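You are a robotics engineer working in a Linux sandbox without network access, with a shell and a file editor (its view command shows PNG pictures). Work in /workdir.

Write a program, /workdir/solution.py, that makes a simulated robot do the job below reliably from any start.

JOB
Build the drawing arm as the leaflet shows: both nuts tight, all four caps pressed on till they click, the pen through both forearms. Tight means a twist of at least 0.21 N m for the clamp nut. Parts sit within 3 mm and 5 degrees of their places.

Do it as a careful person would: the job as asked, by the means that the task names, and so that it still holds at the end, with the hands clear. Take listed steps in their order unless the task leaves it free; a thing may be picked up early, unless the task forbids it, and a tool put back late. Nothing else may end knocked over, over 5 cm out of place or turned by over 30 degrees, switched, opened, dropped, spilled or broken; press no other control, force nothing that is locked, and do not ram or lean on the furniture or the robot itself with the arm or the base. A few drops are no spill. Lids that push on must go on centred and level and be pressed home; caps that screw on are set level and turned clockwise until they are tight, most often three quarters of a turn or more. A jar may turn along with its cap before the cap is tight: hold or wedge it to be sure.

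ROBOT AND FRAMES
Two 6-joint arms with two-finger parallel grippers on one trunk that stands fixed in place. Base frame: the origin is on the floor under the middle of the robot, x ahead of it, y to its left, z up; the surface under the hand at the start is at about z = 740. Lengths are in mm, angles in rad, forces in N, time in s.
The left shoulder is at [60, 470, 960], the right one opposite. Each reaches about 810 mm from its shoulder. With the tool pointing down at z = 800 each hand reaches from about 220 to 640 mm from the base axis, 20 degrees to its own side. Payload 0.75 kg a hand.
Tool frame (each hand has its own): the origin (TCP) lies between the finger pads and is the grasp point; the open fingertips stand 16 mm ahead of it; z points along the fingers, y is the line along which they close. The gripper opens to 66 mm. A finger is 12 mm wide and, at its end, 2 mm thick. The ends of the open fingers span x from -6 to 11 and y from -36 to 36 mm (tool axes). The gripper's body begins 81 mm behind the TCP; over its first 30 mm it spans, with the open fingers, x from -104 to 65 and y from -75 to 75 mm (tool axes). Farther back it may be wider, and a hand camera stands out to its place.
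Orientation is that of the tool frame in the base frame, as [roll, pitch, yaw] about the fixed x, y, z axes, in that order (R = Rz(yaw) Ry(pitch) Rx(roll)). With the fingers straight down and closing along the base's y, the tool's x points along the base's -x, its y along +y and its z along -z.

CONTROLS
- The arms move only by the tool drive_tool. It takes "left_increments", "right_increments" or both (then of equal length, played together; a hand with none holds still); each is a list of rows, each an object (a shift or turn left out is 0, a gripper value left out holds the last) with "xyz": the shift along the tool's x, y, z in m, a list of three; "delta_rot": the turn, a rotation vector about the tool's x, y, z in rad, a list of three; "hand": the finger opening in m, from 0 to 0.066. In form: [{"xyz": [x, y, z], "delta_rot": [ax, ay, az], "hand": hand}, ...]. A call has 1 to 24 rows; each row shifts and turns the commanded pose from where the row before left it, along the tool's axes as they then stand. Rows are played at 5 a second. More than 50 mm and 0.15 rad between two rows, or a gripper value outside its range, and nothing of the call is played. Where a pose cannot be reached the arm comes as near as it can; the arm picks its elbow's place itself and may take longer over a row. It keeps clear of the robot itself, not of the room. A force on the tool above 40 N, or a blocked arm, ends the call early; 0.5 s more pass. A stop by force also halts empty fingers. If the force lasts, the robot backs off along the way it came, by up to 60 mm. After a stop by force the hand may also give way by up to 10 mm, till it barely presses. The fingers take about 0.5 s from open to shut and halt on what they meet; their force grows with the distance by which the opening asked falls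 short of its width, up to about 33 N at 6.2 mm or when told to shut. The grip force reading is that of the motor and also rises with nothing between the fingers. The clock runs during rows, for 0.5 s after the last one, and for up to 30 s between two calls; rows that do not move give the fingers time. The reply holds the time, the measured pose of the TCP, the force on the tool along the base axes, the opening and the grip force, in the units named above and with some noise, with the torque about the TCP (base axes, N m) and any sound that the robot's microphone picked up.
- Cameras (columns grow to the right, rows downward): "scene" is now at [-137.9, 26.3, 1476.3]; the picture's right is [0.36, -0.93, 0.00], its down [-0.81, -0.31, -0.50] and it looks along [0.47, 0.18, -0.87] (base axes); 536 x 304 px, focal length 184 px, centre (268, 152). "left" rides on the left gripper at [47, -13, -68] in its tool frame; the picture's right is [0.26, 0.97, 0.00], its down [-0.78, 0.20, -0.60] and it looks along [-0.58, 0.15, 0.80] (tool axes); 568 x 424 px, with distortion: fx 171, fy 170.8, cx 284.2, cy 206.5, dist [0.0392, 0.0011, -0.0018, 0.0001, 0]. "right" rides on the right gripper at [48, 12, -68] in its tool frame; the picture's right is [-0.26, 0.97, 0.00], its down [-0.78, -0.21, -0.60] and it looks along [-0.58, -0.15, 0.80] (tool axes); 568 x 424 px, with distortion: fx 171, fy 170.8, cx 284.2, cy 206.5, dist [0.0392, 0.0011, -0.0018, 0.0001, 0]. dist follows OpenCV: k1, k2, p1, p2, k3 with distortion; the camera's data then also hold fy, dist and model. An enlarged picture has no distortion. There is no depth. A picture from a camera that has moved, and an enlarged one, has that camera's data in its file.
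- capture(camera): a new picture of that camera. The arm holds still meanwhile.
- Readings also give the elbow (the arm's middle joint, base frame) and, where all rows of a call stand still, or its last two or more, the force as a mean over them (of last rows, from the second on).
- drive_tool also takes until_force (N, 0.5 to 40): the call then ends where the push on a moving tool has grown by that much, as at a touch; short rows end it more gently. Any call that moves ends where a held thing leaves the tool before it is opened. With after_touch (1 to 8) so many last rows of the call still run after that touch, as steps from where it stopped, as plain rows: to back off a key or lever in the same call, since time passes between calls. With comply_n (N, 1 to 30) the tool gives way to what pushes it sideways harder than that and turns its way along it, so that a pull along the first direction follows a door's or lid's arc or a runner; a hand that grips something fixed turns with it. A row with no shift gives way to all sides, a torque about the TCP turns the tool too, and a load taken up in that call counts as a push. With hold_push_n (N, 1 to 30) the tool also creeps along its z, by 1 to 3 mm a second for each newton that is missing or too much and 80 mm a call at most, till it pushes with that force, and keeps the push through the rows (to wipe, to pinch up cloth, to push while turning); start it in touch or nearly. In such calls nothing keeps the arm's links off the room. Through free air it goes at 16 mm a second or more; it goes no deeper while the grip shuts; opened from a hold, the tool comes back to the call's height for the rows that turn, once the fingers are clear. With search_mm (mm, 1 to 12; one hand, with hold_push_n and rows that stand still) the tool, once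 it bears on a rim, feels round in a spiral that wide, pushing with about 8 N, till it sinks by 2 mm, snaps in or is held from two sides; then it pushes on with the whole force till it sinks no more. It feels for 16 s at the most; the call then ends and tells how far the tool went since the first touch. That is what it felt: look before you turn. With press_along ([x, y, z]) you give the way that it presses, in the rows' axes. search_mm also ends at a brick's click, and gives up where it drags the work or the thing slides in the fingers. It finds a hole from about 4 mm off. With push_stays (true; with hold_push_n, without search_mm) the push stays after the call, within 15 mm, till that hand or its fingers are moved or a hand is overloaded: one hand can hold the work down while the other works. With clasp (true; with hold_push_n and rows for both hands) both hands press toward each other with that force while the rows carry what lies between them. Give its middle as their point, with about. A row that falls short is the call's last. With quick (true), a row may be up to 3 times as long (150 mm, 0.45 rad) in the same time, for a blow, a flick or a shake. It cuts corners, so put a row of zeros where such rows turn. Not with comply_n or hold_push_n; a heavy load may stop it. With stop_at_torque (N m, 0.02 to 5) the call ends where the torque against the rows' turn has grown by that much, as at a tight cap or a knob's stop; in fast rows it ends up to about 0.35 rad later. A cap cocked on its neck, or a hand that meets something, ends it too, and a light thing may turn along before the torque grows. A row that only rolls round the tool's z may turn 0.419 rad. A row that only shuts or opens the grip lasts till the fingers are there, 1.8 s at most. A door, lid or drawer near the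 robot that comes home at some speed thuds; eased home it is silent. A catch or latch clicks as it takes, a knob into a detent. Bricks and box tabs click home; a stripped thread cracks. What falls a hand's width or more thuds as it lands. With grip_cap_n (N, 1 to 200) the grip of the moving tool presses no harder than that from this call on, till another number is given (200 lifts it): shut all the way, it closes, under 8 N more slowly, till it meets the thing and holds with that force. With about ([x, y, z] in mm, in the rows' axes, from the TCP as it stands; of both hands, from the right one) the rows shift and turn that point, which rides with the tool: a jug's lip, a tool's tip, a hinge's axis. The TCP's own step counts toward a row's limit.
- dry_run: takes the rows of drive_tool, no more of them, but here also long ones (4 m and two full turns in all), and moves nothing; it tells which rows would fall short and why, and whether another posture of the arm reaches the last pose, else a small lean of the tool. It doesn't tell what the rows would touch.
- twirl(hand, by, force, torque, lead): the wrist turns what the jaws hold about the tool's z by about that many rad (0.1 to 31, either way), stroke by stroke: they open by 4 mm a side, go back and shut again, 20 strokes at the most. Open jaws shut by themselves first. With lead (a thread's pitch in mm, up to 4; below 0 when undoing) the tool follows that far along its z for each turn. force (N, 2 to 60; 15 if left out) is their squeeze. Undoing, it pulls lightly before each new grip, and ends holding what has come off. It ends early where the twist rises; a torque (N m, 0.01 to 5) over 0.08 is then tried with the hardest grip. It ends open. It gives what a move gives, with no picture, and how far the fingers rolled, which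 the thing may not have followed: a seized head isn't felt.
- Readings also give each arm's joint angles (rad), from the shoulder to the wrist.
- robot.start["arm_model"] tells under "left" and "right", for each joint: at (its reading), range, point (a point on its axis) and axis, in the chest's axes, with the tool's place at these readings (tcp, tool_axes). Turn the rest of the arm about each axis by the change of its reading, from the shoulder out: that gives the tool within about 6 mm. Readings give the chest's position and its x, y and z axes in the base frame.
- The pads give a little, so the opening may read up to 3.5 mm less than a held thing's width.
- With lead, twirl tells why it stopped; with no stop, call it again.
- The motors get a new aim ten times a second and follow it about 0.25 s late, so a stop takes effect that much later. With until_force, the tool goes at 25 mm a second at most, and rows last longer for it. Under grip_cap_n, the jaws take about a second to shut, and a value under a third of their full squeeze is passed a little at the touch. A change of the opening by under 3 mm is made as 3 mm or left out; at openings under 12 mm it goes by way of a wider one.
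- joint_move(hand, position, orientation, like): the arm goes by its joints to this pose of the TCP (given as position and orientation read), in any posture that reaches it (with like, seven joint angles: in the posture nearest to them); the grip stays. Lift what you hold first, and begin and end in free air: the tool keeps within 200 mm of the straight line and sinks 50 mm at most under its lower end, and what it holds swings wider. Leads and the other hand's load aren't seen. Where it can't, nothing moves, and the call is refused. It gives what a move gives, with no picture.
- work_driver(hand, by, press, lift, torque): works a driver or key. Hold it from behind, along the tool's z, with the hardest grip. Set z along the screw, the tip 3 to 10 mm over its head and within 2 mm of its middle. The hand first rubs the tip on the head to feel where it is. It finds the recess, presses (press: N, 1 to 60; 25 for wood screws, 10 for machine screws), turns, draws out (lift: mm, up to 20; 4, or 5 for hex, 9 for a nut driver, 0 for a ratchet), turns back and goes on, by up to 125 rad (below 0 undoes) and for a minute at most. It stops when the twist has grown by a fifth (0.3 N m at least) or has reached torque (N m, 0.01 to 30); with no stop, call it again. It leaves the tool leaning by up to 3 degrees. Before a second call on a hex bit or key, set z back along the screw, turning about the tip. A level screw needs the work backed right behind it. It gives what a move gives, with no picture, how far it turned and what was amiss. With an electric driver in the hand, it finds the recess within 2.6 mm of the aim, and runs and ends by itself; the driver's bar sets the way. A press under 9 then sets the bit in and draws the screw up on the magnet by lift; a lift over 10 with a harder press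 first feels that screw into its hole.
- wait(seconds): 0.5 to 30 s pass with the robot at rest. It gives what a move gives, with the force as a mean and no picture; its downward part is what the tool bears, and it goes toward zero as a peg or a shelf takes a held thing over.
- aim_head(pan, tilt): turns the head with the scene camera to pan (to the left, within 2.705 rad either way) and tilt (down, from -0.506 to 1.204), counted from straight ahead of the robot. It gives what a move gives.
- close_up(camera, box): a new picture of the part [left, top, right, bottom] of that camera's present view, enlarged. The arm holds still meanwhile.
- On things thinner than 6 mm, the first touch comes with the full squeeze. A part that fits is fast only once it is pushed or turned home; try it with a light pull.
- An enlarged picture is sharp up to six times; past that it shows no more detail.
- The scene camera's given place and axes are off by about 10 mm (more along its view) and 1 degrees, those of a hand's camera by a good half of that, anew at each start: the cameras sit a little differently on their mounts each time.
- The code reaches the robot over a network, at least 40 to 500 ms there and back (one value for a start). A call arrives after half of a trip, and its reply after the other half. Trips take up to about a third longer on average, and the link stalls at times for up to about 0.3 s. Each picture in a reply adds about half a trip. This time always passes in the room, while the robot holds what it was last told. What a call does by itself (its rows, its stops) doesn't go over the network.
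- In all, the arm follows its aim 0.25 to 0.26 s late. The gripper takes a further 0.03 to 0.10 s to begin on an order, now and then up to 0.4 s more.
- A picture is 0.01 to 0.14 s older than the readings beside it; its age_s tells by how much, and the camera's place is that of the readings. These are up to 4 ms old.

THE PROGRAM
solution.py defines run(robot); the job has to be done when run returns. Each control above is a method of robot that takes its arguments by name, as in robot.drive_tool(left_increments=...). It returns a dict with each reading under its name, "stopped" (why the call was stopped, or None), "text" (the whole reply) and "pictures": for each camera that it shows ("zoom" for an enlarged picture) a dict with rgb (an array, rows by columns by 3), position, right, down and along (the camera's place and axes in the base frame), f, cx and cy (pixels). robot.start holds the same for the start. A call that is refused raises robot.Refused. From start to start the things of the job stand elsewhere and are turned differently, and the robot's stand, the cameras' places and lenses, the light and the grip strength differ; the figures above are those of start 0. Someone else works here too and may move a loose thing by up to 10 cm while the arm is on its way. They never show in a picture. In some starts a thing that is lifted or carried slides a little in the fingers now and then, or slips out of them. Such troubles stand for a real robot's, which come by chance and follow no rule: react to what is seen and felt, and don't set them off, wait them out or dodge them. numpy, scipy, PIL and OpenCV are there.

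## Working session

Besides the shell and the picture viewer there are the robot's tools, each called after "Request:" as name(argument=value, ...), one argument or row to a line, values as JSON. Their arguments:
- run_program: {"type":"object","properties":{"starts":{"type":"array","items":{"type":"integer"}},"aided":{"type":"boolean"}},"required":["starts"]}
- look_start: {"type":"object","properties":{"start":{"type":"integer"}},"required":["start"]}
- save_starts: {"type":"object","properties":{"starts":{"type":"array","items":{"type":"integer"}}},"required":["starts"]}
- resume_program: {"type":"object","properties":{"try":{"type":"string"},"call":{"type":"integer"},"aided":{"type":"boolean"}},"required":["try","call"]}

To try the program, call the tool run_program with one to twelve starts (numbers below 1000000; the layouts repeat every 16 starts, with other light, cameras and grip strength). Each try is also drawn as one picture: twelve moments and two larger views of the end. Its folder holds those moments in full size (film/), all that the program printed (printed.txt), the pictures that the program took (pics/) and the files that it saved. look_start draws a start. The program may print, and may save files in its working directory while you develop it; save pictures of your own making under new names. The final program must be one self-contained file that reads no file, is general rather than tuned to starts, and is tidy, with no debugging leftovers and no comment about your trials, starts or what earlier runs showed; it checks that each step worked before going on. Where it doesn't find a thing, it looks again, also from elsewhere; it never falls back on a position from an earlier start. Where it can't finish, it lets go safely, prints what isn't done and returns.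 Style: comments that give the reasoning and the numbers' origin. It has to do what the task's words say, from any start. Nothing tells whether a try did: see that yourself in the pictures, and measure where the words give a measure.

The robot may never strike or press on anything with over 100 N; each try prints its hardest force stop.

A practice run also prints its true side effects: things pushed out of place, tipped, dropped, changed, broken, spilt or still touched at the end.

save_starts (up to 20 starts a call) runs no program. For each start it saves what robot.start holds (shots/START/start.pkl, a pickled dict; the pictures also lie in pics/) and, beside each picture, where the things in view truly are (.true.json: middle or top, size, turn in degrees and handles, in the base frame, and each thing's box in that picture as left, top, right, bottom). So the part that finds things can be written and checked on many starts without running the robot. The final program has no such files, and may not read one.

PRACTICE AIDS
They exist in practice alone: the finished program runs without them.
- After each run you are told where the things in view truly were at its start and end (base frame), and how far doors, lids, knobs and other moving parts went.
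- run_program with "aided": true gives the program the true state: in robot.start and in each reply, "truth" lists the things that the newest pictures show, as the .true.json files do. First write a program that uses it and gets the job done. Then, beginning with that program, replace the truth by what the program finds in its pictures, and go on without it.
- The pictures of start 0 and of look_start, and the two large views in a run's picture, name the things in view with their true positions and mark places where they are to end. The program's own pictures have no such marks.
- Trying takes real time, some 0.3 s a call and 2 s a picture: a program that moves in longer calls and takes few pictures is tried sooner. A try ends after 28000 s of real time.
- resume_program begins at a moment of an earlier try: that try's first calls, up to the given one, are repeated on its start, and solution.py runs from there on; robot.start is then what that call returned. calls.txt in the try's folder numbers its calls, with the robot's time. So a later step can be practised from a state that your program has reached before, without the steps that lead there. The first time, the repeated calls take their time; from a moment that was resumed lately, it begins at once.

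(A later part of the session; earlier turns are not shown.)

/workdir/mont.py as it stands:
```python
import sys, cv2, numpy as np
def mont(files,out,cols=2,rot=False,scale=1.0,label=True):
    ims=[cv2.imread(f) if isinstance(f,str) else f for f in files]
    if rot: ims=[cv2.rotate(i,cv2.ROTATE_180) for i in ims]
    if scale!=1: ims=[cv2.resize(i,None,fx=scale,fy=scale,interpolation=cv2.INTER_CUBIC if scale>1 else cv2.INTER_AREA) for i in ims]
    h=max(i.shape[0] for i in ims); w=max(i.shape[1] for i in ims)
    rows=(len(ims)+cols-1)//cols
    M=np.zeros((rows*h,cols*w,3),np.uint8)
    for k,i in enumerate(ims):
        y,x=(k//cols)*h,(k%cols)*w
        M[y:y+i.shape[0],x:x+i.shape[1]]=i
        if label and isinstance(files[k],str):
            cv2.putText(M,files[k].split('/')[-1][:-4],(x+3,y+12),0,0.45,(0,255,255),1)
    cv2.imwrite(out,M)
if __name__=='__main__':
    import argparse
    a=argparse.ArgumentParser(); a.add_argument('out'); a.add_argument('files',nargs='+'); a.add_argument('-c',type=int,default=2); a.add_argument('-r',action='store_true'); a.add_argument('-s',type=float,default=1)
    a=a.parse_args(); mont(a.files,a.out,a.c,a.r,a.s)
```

```bash
cd /workdir && cat /tmp/mockall.txt | sed -E 's/ lean / L/g; s/True/T/g; s/False/STOP/g; s/  +/ /g' ; python3 mont.py v/a.png runs/029_start44/n*_elbow.jpg runs/029_start44/n*_pinch.jpg runs/029_start34/n*_elbow.jpg runs/029_start34/n*_pinch.jpg runs/029_start37/n*_elbow.jpg runs/029_start37/n*_pinch.jpg -c 3 -s 0.9
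```

```text
== 026_start16
next [] 743 3888 left servo | 98 left T 1.51 L-10.00 111 right servo | 122 right T 0.85 L10.00 135 slate | 146 left T 0.13 L5.00 158 clamp bar | 169 right T 1.46 L-20.00 184 left nut | 196 left T 0.83 L5.00 266 right nut | 278 right T 0.92 L5.00 375 left upper arm | 383 left T 1.40 L-10.00 399 right upper arm | 408 left STOP 0.15 L0.00 425 right T 1.34 L-10.00 440 left shaft cap | 450 left T 0.18 L15.00 463 right shaft cap | 473 left T 0.57 L25.00 488 right ring | 500 right T 0.87 L6.30 519 footed forearm | 531 left T 0.67 L-0.04 549 left ring | 560 right T 1.01 L29.24 574 plain forearm | 582 right T 0.40 L4.96 598 left elbow cap | 608 right STOP 0.91 L10.00 623 right T 2.30 L40.37 638 pinch left [397.6 83.8 818.4] [42.1 39.2 123.0 -17.5 -61.4 98.8] [4.9 -8.3 -2.6] | 649 right elbow cap | 657 right STOP 1.26 L-43.54 674 right T 0.34 L-6.45 687 pinch right [398.7 -83.8 818.4] [41.4 39.0 123.3 -21.3 -59.6 99.3] [4.8 8.4 -2.6] | 707 pen | 715 right T 0.02 L5.00 

== 026_start17
next [] 717 2586 left servo | 96 left T 0.71 L20.00 110 right servo | 121 right T 0.97 L10.00 134 slate | 145 left T 0.06 L5.00 157 clamp bar | 169 right T 1.33 L-20.00 184 left nut | 196 left T 1.20 L10.00 269 right nut | 280 right T 0.84 L5.00 376 left upper arm | 384 left T 1.31 L-15.00 400 right upper arm | 410 left STOP 0.04 L0.00 428 right T 1.41 L-15.00 443 left shaft cap | 453 left T 0.19 L20.00 466 right shaft cap | 474 left T 0.58 L25.00 489 right ring | 501 right T 0.06 L6.06 519 footed forearm | 530 left T 0.68 L0.04 548 left ring | 559 right T 1.08 L24.99 576 plain forearm | 588 right T 0.37 L-0.04 604 left elbow cap | 613 right T 1.10 L33.93 627 pinch left [398.6 83.8 818.4] [40.9 39.2 122.8 -18.2 -58.1 98.0] [4.8 -8.4 -2.6] | 638 right elbow cap | 646 right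 T 0.40 L11.30 661 pinch right [397.8 -83.8 818.4] [43.3 39.1 123.4 -21.7 -60.1 96.4] [4.9 8.3 -2.6] | 681 pen | 689 right T 0.02 L5.00 

== 026_start18
326 TROUBLE fit the right nut: no nut is to be seen367 TROUBLE fit the right nut: no nut is to be seen410 TROUBLE fit the right nut: no nut is to be seen451 TROUBLE fit the right nut: no nut is to be seen494 TROUBLE fit the right nut: no nut is to be seennext ['fit the right nut'] 495 2789 left servo | 98 left T 0.81 L20.00 111 right servo | 122 right T 0.62 L20.00 137 slate | 148 left T 0.07 L5.00 160 clamp bar | 172 right T 1.16 L-25.00 187 left nut | 197 right STOP 0.14 L0.00 217 left T 0.89 L5.00 286 right nut | 328 right nut | 369 right nut | 412 right nut | 453 right nut | 

== 026_start19
next [] 752 3685 left servo | 98 left T 0.69 L20.00 114 right servo | 126 right T 0.82 L20.00 140 slate | 151 left T 0.06 L5.00 163 clamp bar | 175 right T 1.80 L-20.00 190 left nut | 202 left STOP 3.97 L35.00 219 left T 1.02 L10.00 289 right nut | 300 right T 0.74 L5.00 395 left upper arm | 403 left T 1.54 L-10.00 419 right upper arm | 429 left STOP 0.02 L0.00 447 right T 1.25 L-15.00 462 left shaft cap | 472 left T 0.22 L20.00 486 right shaft cap | 497 left T 0.64 L30.00 511 right ring | 522 right T 0.33 L3.50 539 footed forearm | 550 left T 1.20 L20.33 567 left ring | 578 right T 0.96 L24.24 593 plain forearm | 601 right T 0.37 L-0.04 617 left elbow cap | 627 right STOP 0.74 L15.00 642 right T 1.99 L50.73 658 pinch left [396.5 71.3 818.1] [36.8 38.9 116.7 -44.6 -53.0 -70.9] [2.5 -9.1 -3.3] | 669 right elbow cap | 677 right T 0.36 L3.55 690 pinch right [401.6 -93.0 818.4] [40.3 38.7 124.3 -23.8 -57.8 100.2] [4.8 8.4 -2.6] | 710 pen | 721 right T 0.11 L10.00 

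== 026_start20
687 TROUBLE fit the plain forearm: no plain forearm is to be seen738 TROUBLE fit the plain forearm: no plain forearm is to be seen787 TROUBLE fit the plain forearm: no plain forearm is to be seen838 TROUBLE fit the plain forearm: no plain forearm is to be seen889 TROUBLE fit the plain forearm: no plain forearm is to be seennext ['fit the plain forearm'] 890 42118 left servo | 129 left T 0.58 L20.00 143 right servo | 154 right STOP 0.27 L10.00 169 right STOP 1.30 L43.54 185 right T 0.61 L10.00 198 slate | 209 left T 0.19 L5.00 221 clamp bar | 233 right T 1.80 L-20.00 248 left nut | 259 left T 0.92 L10.00 332 right nut | 344 right T 0.89 L10.00 440 left upper arm | 448 left T 1.26 L-15.00 464 right upper arm | 474 left STOP 0.01 L0.00 492 right T 1.39 L-10.00 507 left shaft cap | 517 left T 0.19 L20.00 530 right shaft cap | 540 left T 0.59 L25.00 554 right ring | 566 right T 0.34 L-1.50 583 footed forearm | 594 left T 1.23 L20.33 611 left ring | 622 right T 1.08 L24.24 636 plain forearm | 689 plain forearm | 740 plain forearm | 789 plain forearm | 840 plain forearm | 

== 026_start21
next [] 741 37108 left servo | 120 left T 0.89 L10.00 134 right servo | 145 right T 0.56 L20.00 159 slate | 170 left T 0.03 L5.00 182 clamp bar | 193 right T 1.24 L-20.00 208 left nut | 220 left T 1.43 L10.00 293 right nut | 305 right T 0.94 L10.00 401 left upper arm | 409 left T 1.27 L-15.00 425 right upper arm | 434 left STOP 0.01 L0.00 451 right T 1.37 L-10.00 466 left shaft cap | 476 left T 0.18 L20.00 489 right shaft cap | 497 left T 0.57 L25.00 512 right ring | 524 right T 0.78 L20.74 544 footed forearm | 556 left T 0.68 L0.04 574 left ring | 585 right T 1.01 L29.24 600 plain forearm | 610 right T 0.37 L0.04 625 left elbow cap | 634 right T 0.98 L29.24 649 pinch left [399.6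 82.5 818.1] [39.7 36.4 123.2 -16.1 -49.9 98.8] [4.7 -8.2 -3.3] | 660 right elbow cap | 668 right T 0.38 L11.30 683 pinch right [397.5 -83.8 818.4] [43.2 39.3 123.4 -21.3 -57.6 92.6] [4.9 8.3 -2.6] | 703 pen | 712 right T 0.01 L5.00 

== 026_start23
next [] 734 7186 left servo | 98 left T 0.88 L10.00 111 right servo | 122 right T 0.58 L20.00 137 slate | 148 left T 0.04 L5.00 160 clamp bar | 172 right T 2.49 L-25.00 187 left nut | 199 left STOP 3.41 L25.00 214 left T 0.91 L10.00 286 right nut | 297 right T 0.89 L10.00 393 left upper arm | 401 left T 1.38 L-10.00 417 right upper arm | 427 left STOP 0.00 L0.00 445 right T 1.38 L-10.00 460 left shaft cap | 471 left T 0.19 L20.00 486 right shaft cap | 496 right T 0.18 L20.00 509 right ring | 517 right T 0.30 L-1.50 535 footed forearm | 547 left T 1.12 L15.33 565 left ring | 576 right T 1.09 L24.99 593 plain forearm | 605 right T 0.46 L9.96 621 left elbow cap | 630 right T 1.11 L33.93 644 pinch left [400.7 83.8 818.4] [40.9 39.0 123.2 -21.6 -56.9 96.9] [4.8 -8.4 -2.6] | 655 right elbow cap | 664 right T 0.35 L-6.50 678 pinch right [399.3 -83.8 818.4] [41.9 38.6 123.6 -16.8 -59.4 96.8] [4.9 8.3 -2.6] | 698 pen | 706 right T 0.09 L10.00 

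== 026_start24
next [] 731 36107 left servo | 117 left T 0.71 L25.00 131 right servo | 143 right T 0.56 L20.00 158 slate | 169 left T 0.07 L5.00 181 clamp bar | 193 right T 0.77 L20.00 209 left nut | 221 left T 1.74 L15.00 290 right nut | 301 right T 0.82 L-5.00 396 left upper arm | 404 left T 1.52 L-15.00 420 right upper arm | 430 left STOP 0.02 L0.00 448 right T 1.35 L-10.00 463 left shaft cap | 474 left T 0.25 L20.00 489 right shaft cap | 498 left T 0.66 L30.00 511 right ring | 521 right T 0.08 L3.94 538 footed forearm | 548 left T 0.69 L5.04 566 left ring | 577 right T 0.91 L24.24 592 plain forearm | 602 right T 0.37 L0.04 617 left elbow cap | 625 right T 0.98 L19.99 641 pinch left [394.3 66.9 818.1] [38.6 39.1 116.1 -48.8 -53.3 -71.8] [2.4 -9.1 -3.3] | 652 right elbow cap | 660 right T 0.38 L3.50 673 pinch right [398.0 -97.4 818.4] [41.1 38.7 124.7 -22.6 -60.8 94.8] [4.9 8.4 -2.6] | 693 pen | 702 right T 0.01 L5.00 

== 026_start25
134 TROUBLE fit the right servo: no servo is to be seen175 TROUBLE fit the right servo: no servo is to be seen218 TROUBLE fit the right servo: no servo is to be seen259 TROUBLE fit the right servo: no servo is to be seen302 TROUBLE fit the right servo: no servo is to be seennext ['fit the right servo'] 303 1467 left servo | 77 right T 1.57 L35.00 91 right servo | 136 right servo | 177 right servo | 220 right servo | 261 right servo | 

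== 026_start26
next [] 728 3193 left servo | 102 left T 0.90 L10.00 116 right servo | 127 right T 0.57 L20.00 141 slate | 152 left T 0.04 L5.00 164 clamp bar | 176 right T 2.69 L-25.00 191 left nut | 203 left STOP 2.51 L25.00 218 left T 0.84 L5.00 288 right nut | 299 right T 0.88 L5.00 395 left upper arm | 403 left T 1.40 L-10.00 419 right upper arm | 428 left STOP 0.03 L0.00 445 right T 1.26 L-15.00 460 left shaft cap | 470 left T 0.94 L10.00 484 right shaft cap | 494 right T 0.19 L20.00 507 right ring | 515 right T 0.31 L-1.50 532 footed forearm | 543 left T 0.88 L15.61 561 left ring | 572 right T 1.07 L24.24 586 plain forearm | 594 right T 0.49 L9.96 610 left elbow cap | 620 right T 1.11 L33.93 633 pinch left [397.6 83.8 818.4] [43.1 39.0 123.2 -20.2 -58.8 98.7] [4.9 -8.3 -2.6] | 644 right elbow cap | 653 right T 0.47 L16.06 667 pinch right [398.8 -83.8 818.4] [41.7 38.9 123.5 -22.3 -58.5 99.6] [4.8 8.4 -2.6] | 687 pen | 697 right T 0.11 L10.00 

== 026_start29
next [] 806 41138 left servo | 148 left STOP 0.94 L30.00 169 right T 1.12 L30.00 184 right servo | 194 right T 0.51 L20.00 209 slate | 220 left T 0.69 L25.00 231 clamp bar | 243 right T 2.61 L-20.00 258 left nut | 270 left STOP 11.65 L-50.00 289 right T 2.57 L25.00 361 right nut | 371 right T 0.77 L5.00 463 left upper arm | 475 left T 4.08 L-20.00 491 right upper arm | 501 left STOP 0.51 L20.00 518 right T 1.40 L-10.00 533 left shaft cap | 543 left T 1.31 L40.00 558 right shaft cap | 569 left T 1.74 L40.00 585 right ring | 596 right T 0.04 L1.06 613 footed forearm | 624 left T 2.53 L35.61 641 left ring | 652 right T 0.85 L24.24 667 plain forearm | 675 right T 0.50 L4.96 691 left elbow cap | 701 right T 0.80 L20.38 716 pinch left [443.1 15.8 818.4] [53.1 45.3 105.1 7.8 -45.6 -97.2] [6.8 -6.8 -2.6] | 727 right elbow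 cap | 736 right T 0.43 L11.30 749 pinch right [450.0 -146.6 818.4] [28.6 39.3 122.0 -37.4 -59.4 101.2] [4.8 8.4 -2.6] | 766 pen | 775 right T 0.33 L25.00 

== 026_start44
next [] 746 30123 left servo | 134 left T 0.71 L25.00 149 right servo | 160 right T 0.46 L10.00 174 slate | 185 left T 0.06 L5.00 197 clamp bar | 208 right T 0.43 L25.00 224 left nut | 234 left T 1.09 L10.00 304 right nut | 315 right T 0.91 L-5.00 410 left upper arm | 418 left T 1.39 L-15.00 434 right upper arm | 444 left STOP 0.05 L0.00 462 right T 1.36 L-10.00 477 left shaft cap | 487 left T 0.25 L20.00 500 right shaft cap | 510 left T 0.66 L30.00 526 right ring | 537 right T 0.15 L3.94 554 footed forearm | 564 left T 0.38 L0.04 582 left ring | 593 right T 0.89 L24.24 608 plain forearm | 618 right T 0.39 L5.04 633 left elbow cap | 641 right T 0.90 L24.24 656 pinch left [394.3 65.6 818.1] [38.1 39.1 116.1 -47.9 -50.9 -70.2] [2.4 -9.1 -3.3] | 667 right elbow cap | 675 right T 0.40 L11.30 690 pinch right [397.9 -98.6 818.4] [40.5 38.5 125.1 -21.0 -59.3 98.2] [4.9 8.3 -2.6] | 709 pen | 717 right T 0.01 L5.00 
```

View /workdir/v/a.png

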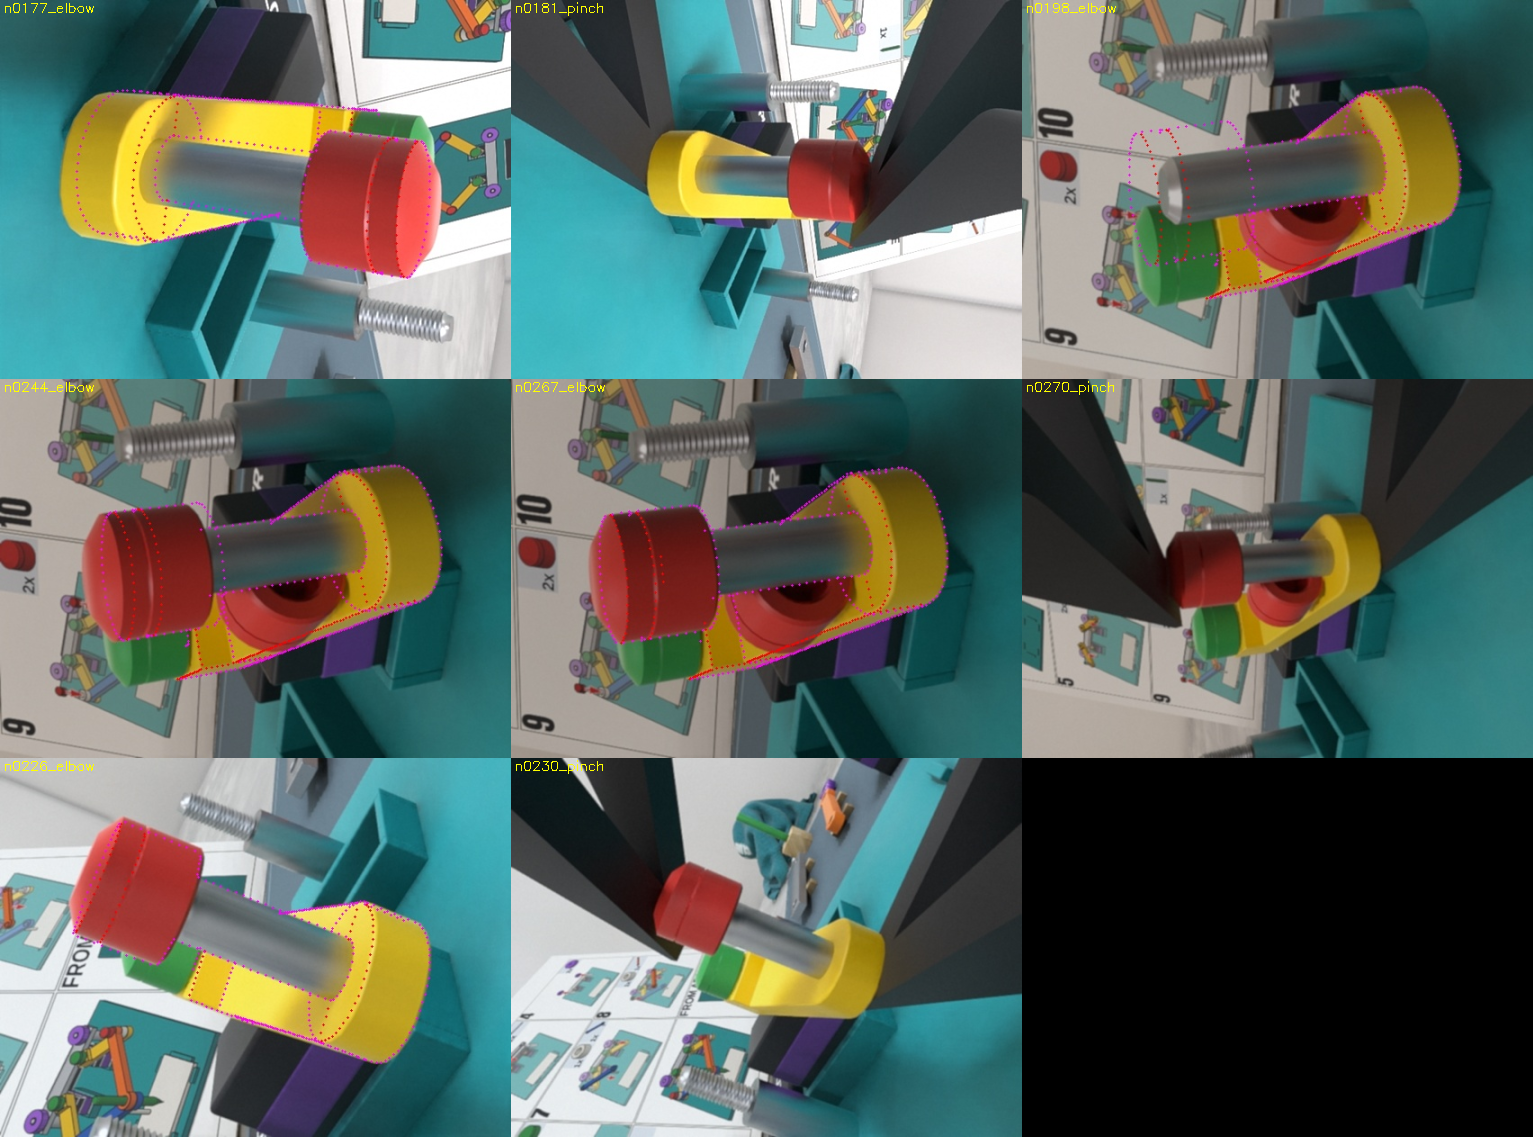

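```bash
cd /workdir && for s in 17 19 21 23 24 25 26 44; do echo == $s; sed -n '/TASK fit the .* elbow cap/,$p' runs/026_start$s/log.txt | awk '/TASK/{on=/elbow/} on' | grep -E " (sunk|rubbed|press [0-9]|HEARD|move|after|room)" | sed -E 's/^[0-9]+ //; s/sunk \[([^]]*)\] lag ([^ ]*) push (.*)/(\1 L\2 P\3)/; s/press ([0-9]) \[[^ ]* [^ ]* ([^]]*)\] ([^ ]*) .*/p\1:\2,\3/; s/^room.*/\n  >/; s/^move/\nmove/' | tr '\n' '~' | sed 's/~~/\n/g; s/~/ /g' | cut -c1-330 | head -9; echo; done; sed -n '/TASK fit the .* elbow cap/,/TROUBLE/p' runs/029_start33/log.txt | tail -14
```

```text
== 17
 move right True 1.18 lean 28.74 [0.0 0.0 6.5] 31 31
  > (0.5 -0.4 9.1 L0.00 P0.24) (0.7 0.1 8.5 L3.40 P2.15) HEARD pop rubbed [-2.1 -0.6 4.6] 2.72 (-1.0 0.6 4.8 L3.65 P1.25) rubbed [-1.6 1.0 2.3] 5.58 (-1.0 1.6 2.9 L2.58 P3.15) rubbed [-1.2 1.6 2.1] 4.84 (-0.8 2.2 2.4 L2.99 P3.25) rubbed [-0.8 3.2 0.4] 9.98 p1:839.3,10.24 p2:838.4,13.42 p3:837.4,15.96 p4:836.4,18.55 p5:835.6,20.1
  > (2.3 1.2 9.0 L0.00 P-2.68) (2.6 1.4 5.1 L0.00 P-2.51) (3.0 1.4 1.5 L0.00 P-3.55) (3.2 1.7 -1.0 L0.00 P-1.81)
move right True 1.30 lean 28.15 [0.0 0.0 6.5] 31 31
  > (0.9 0.1 9.8 L0.00 P-0.84) (-0.2 -0.6 6.0 L0.00 P-0.66) (0.3 0.2 5.5 L3.52 P2.23) HEARD pop rubbed [-1.6 0.9 1.3] 4.59 (-0.6 1.5 1.7 L3.15 P0.84) (-0.4 2.7 0.8 L5.43 P1.82) p1:841.0,11.61 p2:840.0,12.24 p3:838.8,16.47 p4:837.8,18.07 p5:836.5,21.33 p6:835.3,22.40 p7:830.0,23.91 p8:821.4,25.80 p9:820.5,29.42
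  > (1.0 0.7 10.9 L0.00 P-3.57) (1.0 0.8 7.7 L0.00 P-3.63) (1.3 1.1 3.6 L0.00 P-2.42) (1.4 1.1 -0.6 L0.00 P-2.63) 

== 19
 move right False 0.05 lean 10.00 [0.0 0.0 6.5] 31 31
  >
move right True 2.29 lean 45.30 [0.0 0.0 6.5] 31 31
  > (-0.8 -0.7 9.7 L0.00 P-0.09) (-0.4 -0.6 7.0 L1.53 P1.05) (0.4 -0.0 4.0 L0.00 P1.00) (0.2 -0.2 0.9 L0.00 P1.64) (0.6 0.2 0.4 L1.88 P3.05) HEARD pop p1:834.9,5.42 p2:833.2,9.11 p3:831.6,12.65 p4:830.6,16.30 p5:829.2,18.59 p6:827.4,21.78 p7:827.1,25.34 p8:826.4,29.49 p9:824.9,34.46
  > (-0.3 -1.2 10.4 L0.00 P-0.47) (0.1 -1.5 6.2 L0.00 P-0.87) (0.4 -0.7 3.3 L1.13 P0.07) (0.3 0.5 1.3 L3.15 P0.39) (0.7 1.2 1.1 L5.71 P2.29) p1:837.7,7.85 p2:836.2,12.37 p3:834.1,13.11 p4:832.4,17.34 p5:827.6,18.51 p6:826.6,21.17 p7:825.1,25.18 p8:824.6,29.99 p9:824.0,33.44
  > (0.4 0.3 13.2 L1.08 P1.11) (0.5 0.0 9.5 L0.00 P1.30) (0.4 0.7 7.1 L1.32 P2.10) (-0.1 1.0 4.7 L0.00 P1.61) (0.0 1.4 2.8 L1.51 P2.99) (-0.1 1.9 1.9 L2.63 P4.28) rubbed [0.3 2.0 0.2] 4.02 (0.4 2.0 0.6 L2.11 P3.93) p1:837.7,8.93 p2:835.9,10.57 p3:834.5,14.68 p4:833.1,18.42 p5:831.6,20.36 p6:826.5,20.88 p7:825.8,25.99 p8:824.8,28
  > (0.5 0.4 12.4 L0.00 P0.10) (-0.2 0.4 6.2 L0.00 P-0.54) (-0.2 0.4 5.0 L2.79 P0.81) (-0.1 1.0 3.7 L5.50 P4.36) rubbed [-0.3 1.6 2.2] 5.44 (-0.5 2.0 2.0 L1.58 P3.09) (-0.6 2.3 0.5 L0.00 P2.64) p1:834.9,7.81 p2:815.3,3.04 p3:806.5,1.65 p4:799.5,2.26 p5:791.8,1.98 p6:785.3,2.54 HEARD pop p7:778.3,2.72 p8:775.6,9.76 p9:775.6,12.27

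== 21
 move right True 1.22 lean 29.27 [0.0 0.0 6.5] 31 31
  > (0.2 0.5 15.2 L0.00 P0.65) (0.7 1.2 10.3 L0.00 P0.44) (0.6 0.2 6.4 L0.00 P1.28) (-0.4 -0.3 0.7 L0.00 P-1.18) (-0.5 -0.2 0.2 L1.73 P1.26) p1:841.5,5.94 HEARD pop p2:837.0,8.43 p3:835.8,12.30 p4:834.9,15.08 p5:833.9,17.70 p6:832.6,19.73 p7:832.1,24.49 p8:831.0,29.03 p9:830.2,31.03
  > (0.3 -0.7 9.3 L0.00 P-2.24) (0.0 -0.5 6.0 L0.00 P-1.28) (0.3 0.7 4.4 L2.39 P0.49) (-0.2 1.5 1.3 L0.00 P-0.22) (-0.3 2.0 0.3 L1.79 P2.30) p1:836.8,5.23 p2:834.7,13.23 p3:834.0,14.86 p4:833.3,16.55 p5:833.0,19.19 p6:832.0,22.12 p7:831.4,27.22 p8:830.3,31.28 p9:829.8,33.27
  > (0.3 -0.5 10.5 L0.00 P-0.85) (0.8 -0.1 6.1 L0.00 P1.12) (0.3 -0.2 3.4 L1.12 P0.77) (-0.9 -0.2 0.3 L0.00 P0.49) p1:840.8,8.41 p2:839.3,9.02 p3:837.4,13.71 p4:836.2,16.39 p5:830.8,18.49 p6:830.1,18.98 p7:827.4,22.46 p8:827.0,25.37 p9:825.9,25.86
  > (0.5 -0.5 10.8 L0.00 P0.35) (0.5 -0.7 6.3 L0.00 P0.48) (0.4 0.2 3.1 L0.00 P2.17) (0.2 0.8 1.6 L1.28 P1.90) (0.4 1.1 -0.2 L2.58 P1.70) p1:837.8,10.37 p2:835.8,11.33 p3:833.9,13.67 HEARD thud 

== 23
 move right True 1.16 lean 29.15 [0.0 0.0 6.5] 31 31
  > (0.8 0.0 13.4 L2.11 P0.18) (1.1 0.2 9.6 L0.00 P1.18) (0.1 0.3 5.3 L0.00 P0.70) (0.2 0.1 1.7 L0.00 P1.22) (-0.1 1.1 0.3 L1.76 P2.56) HEARD pop p1:837.4,4.73 p2:835.5,9.81 p3:834.2,11.85 p4:833.1,14.36 p5:830.8,17.94 p6:829.8,19.35 p7:828.0,27.16 p8:827.3,27.47 p9:826.2,29.94 HEARD snap after 0.93 [-2.8 4.1 0.1] [1.3 -0.4]
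move right True 0.56 lean 0.84 [0.0 0.0 6.5] 31 31
  > (-0.5 0.0 11.6 L1.31 P0.21) (0.1 -0.1 5.1 L0.00 P-0.47) (0.1 -0.1 0.7 L0.00 P0.29) (-0.1 -0.4 -0.3 L1.25 P0.24) p1:842.5,6.02 HEARD pop p2:838.2,5.84 p3:837.6,10.68 p4:836.1,11.78 p5:835.5,16.52 p6:834.7,17.14 p7:834.0,19.30 p8:833.5,21.54 p9:832.7,24.76
  > (0.3 0.2 10.4 L0.00 P-0.59) (1.3 0.6 6.9 L1.37 P0.39) (0.8 0.1 4.1 L2.56 P1.39) rubbed [0.3 -0.6 0.1] 0.05 p1:841.0,1.18 p2:839.3,5.69 p3:837.2,6.00 p4:836.2,9.05 p5:835.1,12.38 p6:834.6,15.07 p7:833.9,14.94 p8:833.4,21.66 p9:832.6,23.20
  > (-1.1 -0.5 10.5 L0.00 P-2.69) (0.9 0.4 6.1 L0.00 P-0.49) (0.8 0.3 3.9 L1.80 P-0.92) (0.8 0.1 1.6 L3.50 P2.31) p1:842.9,8.76 p2:842.0,10.14 p3:840.9,12.82 p4:837.8,13.59 p5:836.0,16.05 p6:835.1,16.51 p7:834.7,20.38 p8:834.1,22.43 p9:832.8,24.54
  > (2.3 2.1 11.5 L0.00 P-4.04) (2.4 2.5 7.5 L0.00 P-3.25) (3.0 2.8 3.8 L0.00 P-3.38) (2.8 2.7 -0.6 L0.00 P-3.06) 

== 24
 move right False 1.47 lean -33.54 [0.0 0.0 6.5] 31 31
  > HEARD pop
move right False 1.60 lean -48.54 [0.0 0.0 6.5] 31 31
  >
move right True 1.02 lean 23.54 [0.0 0.0 6.5] 31 31
  > (0.7 -0.6 11.2 L0.00 P0.47) (0.4 -0.2 5.7 L0.00 P-0.19) (0.2 -0.5 1.7 L0.00 P0.33) (0.3 0.1 0.7 L2.17 P0.92) p1:841.0,7.77 HEARD pop p2:836.6,6.92 p3:835.3,12.15 p4:833.6,15.23 p5:832.2,17.64 p6:831.4,20.97 p7:830.3,23.23 p8:829.0,26.21 p9:828.3,25.94
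  > (0.9 -1.0 11.1 L0.00 P0.51) (-0.5 -0.1 6.8 L1.28 P2.07) (-0.4 0.6 5.7 L3.13 P1.88) rubbed [-1.6 -0.7 -0.9] 2.49 p1:839.7,3.87 p2:837.2,3.89 p3:835.5,7.21 p4:833.6,15.81 p5:833.1,17.21 p6:832.2,17.60 p7:831.2,23.04 p8:830.2,21.45 p9:829.2,26.91
  > (-0.2 -0.7 11.8 L0.00 P-0.92) (0.3 0.3 6.9 L1.35 P-0.86) (0.4 1.3 4.4 L2.87 P-0.51) (0.3 0.7 0.4 L0.00 P-0.22) p1:836.6,4.33 p2:834.5,10.93 p3:833.9,12.61 p4:832.9,14.47 p5:831.8,18.88 p6:830.8,18.82 p7:830.2,21.87 p8:829.2,24.73 p9:828.6,27.53
  > (1.3 0.7 13.6 L1.30 P-0.26) (0.5 -0.0 7.7 L0.00 P-0.37) (0.5 -0.1 5.2 L1.52 P1.09) (0.8 -0.4 2.0 L0.00 P1.29) (0.8 0.4 -1.1 L0.00 P1.56) p1:836.1,5.26 p2:834.8,9.08 p3:833.7,12.38 p4:832.7,14.16 p5:832.0,16.73 p6:831.0,20.99 p7:830.0,22.55 p8:828.9,25.26 p9:828.2,29.30 (3.5 2.1 14.6 L0.00 P-0.54) (4.3 2.3 10.6 L0.00 P-0.24) 

== 25
 move right True 1.26 lean 29.05 [0.0 0.0 6.5] 31 31
  > (0.8 -1.9 10.6 L0.00 P-2.53) (0.7 0.2 6.0 L0.00 P-0.04) (0.5 0.5 5.7 L3.70 P0.08) (1.3 1.6 5.0 L6.99 P3.78) HEARD pop rubbed [-0.8 1.6 1.3] 2.45 (-0.7 1.7 1.8 L3.27 P1.33) p1:842.5,9.30 p2:841.4,12.61 p3:840.6,15.80 p4:839.8,18.69 p5:839.1,22.59 p6:836.8,25.89 p7:834.3,23.29 p8:832.3,29.18 p9:831.0,30.51
  > (-0.4 0.4 11.7 L0.00 P-2.69) (0.3 0.8 7.1 L0.00 P-2.24) (0.4 1.0 2.8 L0.00 P-2.12) (1.1 1.5 0.5 L1.71 P-2.68) 

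== 26
 move right True 1.26 lean 28.72 [0.0 0.0 6.5] 31 31
  > (0.3 -0.1 10.8 L0.00 P0.44) (0.1 0.3 4.5 L0.00 P0.35) (0.2 0.2 2.1 L1.62 P0.10) (0.6 1.0 1.3 L4.38 P2.22) HEARD pop p1:837.8,5.90 p2:835.4,8.29 p3:834.8,13.55 p4:833.4,15.25 p5:832.4,18.59 p6:830.8,19.01 p7:829.8,23.54 p8:828.9,28.21 p9:827.9,29.57
  > (0.2 0.6 13.6 L0.00 P0.78) (-0.2 -0.3 8.3 L0.00 P-1.49) (-0.3 -0.4 7.5 L3.27 P1.36) rubbed [-1.1 0.2 4.1] -0.25 (-0.2 1.0 4.6 L3.95 P2.02) rubbed [-0.2 1.5 2.7] 4.08 (0.4 1.9 3.0 L3.59 P2.52) rubbed [-0.2 2.2 -2.3] 5.00 p1:837.2,7.66 p2:836.2,8.20 p3:833.9,15.39 p4:833.1,16.49 p5:832.4,15.67 p6:831.3,23.74 p7:830.4,24.29 p8:
  > (0.6 -0.3 12.6 L0.00 P-0.55) (0.6 -1.1 9.1 L0.00 P0.11) (-0.6 -0.5 6.4 L1.33 P-0.49) (-0.8 0.4 4.0 L2.85 P1.90) rubbed [-1.0 0.7 2.3] 2.98 (-1.0 0.7 2.6 L3.79 P0.24) (-0.4 1.6 2.0 L7.22 P4.25) rubbed [-0.0 2.3 0.2] 3.34 p1:839.1,11.79 p2:834.9,10.56 p3:833.0,13.23 p4:831.1,17.31 p5:831.1,19.08 p6:831.0,20.75 p7:830.0,24.54 p
move right True 1.38 lean 29.10 [0.0 0.0 6.5] 31 31
  > (-0.6 -0.5 9.7 L0.00 P0.48) (-1.1 -1.1 3.7 L0.00 P-1.41) (-0.4 -0.2 1.7 L2.04 P0.27) (0.0 0.4 1.3 L4.80 P0.95) (0.2 0.8 0.7 L6.98 P1.67) HEARD pop p1:837.1,6.56 p2:835.1,8.46 p3:834.1,13.60 p4:832.8,17.88 p5:831.6,18.50 p6:830.4,22.00 p7:829.1,24.28 p8:827.9,25.76 p9:827.1,31.95
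  > (0.7 -1.1 10.8 L0.00 P-0.94) (0.6 0.2 6.7 L1.18 P1.23) (0.4 1.5 4.5 L2.80 P2.48) rubbed [-2.1 0.5 -2.1] 0.81 p1:836.4,4.80 p2:834.0,7.94 p3:832.9,9.34 p4:831.9,14.70 p5:831.0,15.70 p6:830.3,19.20 p7:828.7,24.89 p8:828.3,25.61 p9:827.6,29.18
  > (0.2 -0.8 8.9 L0.00 P-1.43) (0.4 -0.5 7.0 L2.11 P-1.66) (0.6 0.3 5.4 L4.45 P0.57) (-1.0 1.3 0.7 L0.00 P-1.17) p1:835.3,4.58 p2:832.6,8.64 p3:832.0,10.22 p4:831.0,13.19 p5:830.5,17.47 p6:829.7,21.59 p7:828.7,23.69 p8:828.2,27.18 p9:827.2,32.96
  > (0.7 -0.8 10.6 L0.00 P0.39) (0.9 -0.3 6.3 L0.00 P0.72) (0.6 0.5 3.1 L0.00 P1.52) (0.6 0.8 1.6 L1.99 P2.06) (0.4 1.5 1.2 L4.48 P3.33) p1:833.2,6.47 p2:831.7,9.92 p3:830.6,13.02 p4:829.5,15.38 p5:828.3,21.22 p6:827.7,21.41 p7:827.0,24.05 p8:826.0,26.02 p9:825.3,32.78 

== 44
 move right True 1.10 lean 23.59 [0.0 0.0 6.5] 31 31
  > (-0.2 -0.9 10.2 L0.00 P-0.62) (-0.1 -0.6 6.6 L1.06 P0.75) (0.3 -0.1 2.8 L0.00 P0.72) (0.8 0.6 0.9 L2.05 P2.68) (0.6 1.2 0.2 L3.72 P4.07) HEARD pop p1:838.0,7.55 p2:836.4,7.35 p3:835.6,12.66 p4:834.3,13.96 p5:833.2,18.64 p6:832.0,20.45 p7:831.1,22.16 p8:830.2,26.20 p9:829.0,30.67 HEARD snap after 0.88 [-2.7 3.6 0.4] [5.4 5.3]
move right True 0.90 lean 2.87 [0.0 0.0 6.5] 31 31
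  > (-0.1 -0.2 10.8 L1.60 P-0.62) (0.9 -0.1 5.7 L0.00 P1.38) (0.7 -0.6 2.1 L0.00 P-0.04) (0.9 -0.2 0.3 L1.79 P1.66) HEARD pop p1:844.3,5.80 p2:842.1,8.06 p3:839.6,12.02 p4:839.0,15.13 HEARD snap p5:837.8,15.23 after 0.96 [-3.2 -4.4 -0.4] [2.5 0.2] 

237 carrier 0.70 [0.4 -0.6 -0.2 -1.5 0.3 -1.0] 0.34
237 room 0.60 84.39 20.16
240 settled 2 [-0.3 0.2 1.4] push 3.11 bias [-1.0 14.3 -10.5 3.4 6.8 0.1]
241 sunk [0.5 -0.4 7.8] lag 0.00 push -0.27
242 sunk [0.9 0.1 2.5] lag 0.00 push 0.27
243 sunk [-0.4 1.1 -0.1] lag 1.33 push 1.45
246 base 0.84 [-0.3 -0.2 -0.1 -0.1 -0.0 -0.2]
246 carrier 0.92 [0.9 -1.1 -0.4 0.1 0.0 0.5] 0.34
246 after 0.43 [0.8 -3.3 2.3] [1.7 -2.1]
246 TROUBLE fit the left elbow cap: the left elbow cap is not in its place
255 TASK fit the left elbow cap
259 inspect elbow cap 0.85 [7.7 5.4 0.8 -0.6 -0.4 -179.7]
265 inspect elbow cap 0.83 [-0.1 -1.3 3.5 -2.7 7.3 0.9]
270 inspect elbow cap 0.94 [0.3 1.4 -3.8 2.4 -6.8 -0.4]
```

```bash
cd /workdir && wc -l src/* t/*.py && cat build.py
```

```text
   253 src/a_geom.py
   188 src/b_vision.py
   186 src/c_kit.py
   374 src/d_arm.py
    56 src/e_calibrate.py
   286 src/f_world.py
   253 src/g_plan.py
   319 src/h_work.py
   524 src/i_build.py
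    20 t/cal.py
    35 t/cal2.py
    65 t/dbg.py
    65 t/exp1.py
    33 t/exp2.py
    19 t/exp3.py
    13 t/hand.py
    43 t/ilc.py
    11 t/main1.py
    20 t/pinch.py
    48 t/rig.py
  2811 total
import sys,glob
# build.py [extra files]: src/*.py (+ a test main) -> solution.py
parts=sorted(glob.glob('src/*.py'))+sys.argv[1:]
open('solution.py','w').write('\n\n'.join(open(p).read().strip('\n')+'\n' for p in parts))
```

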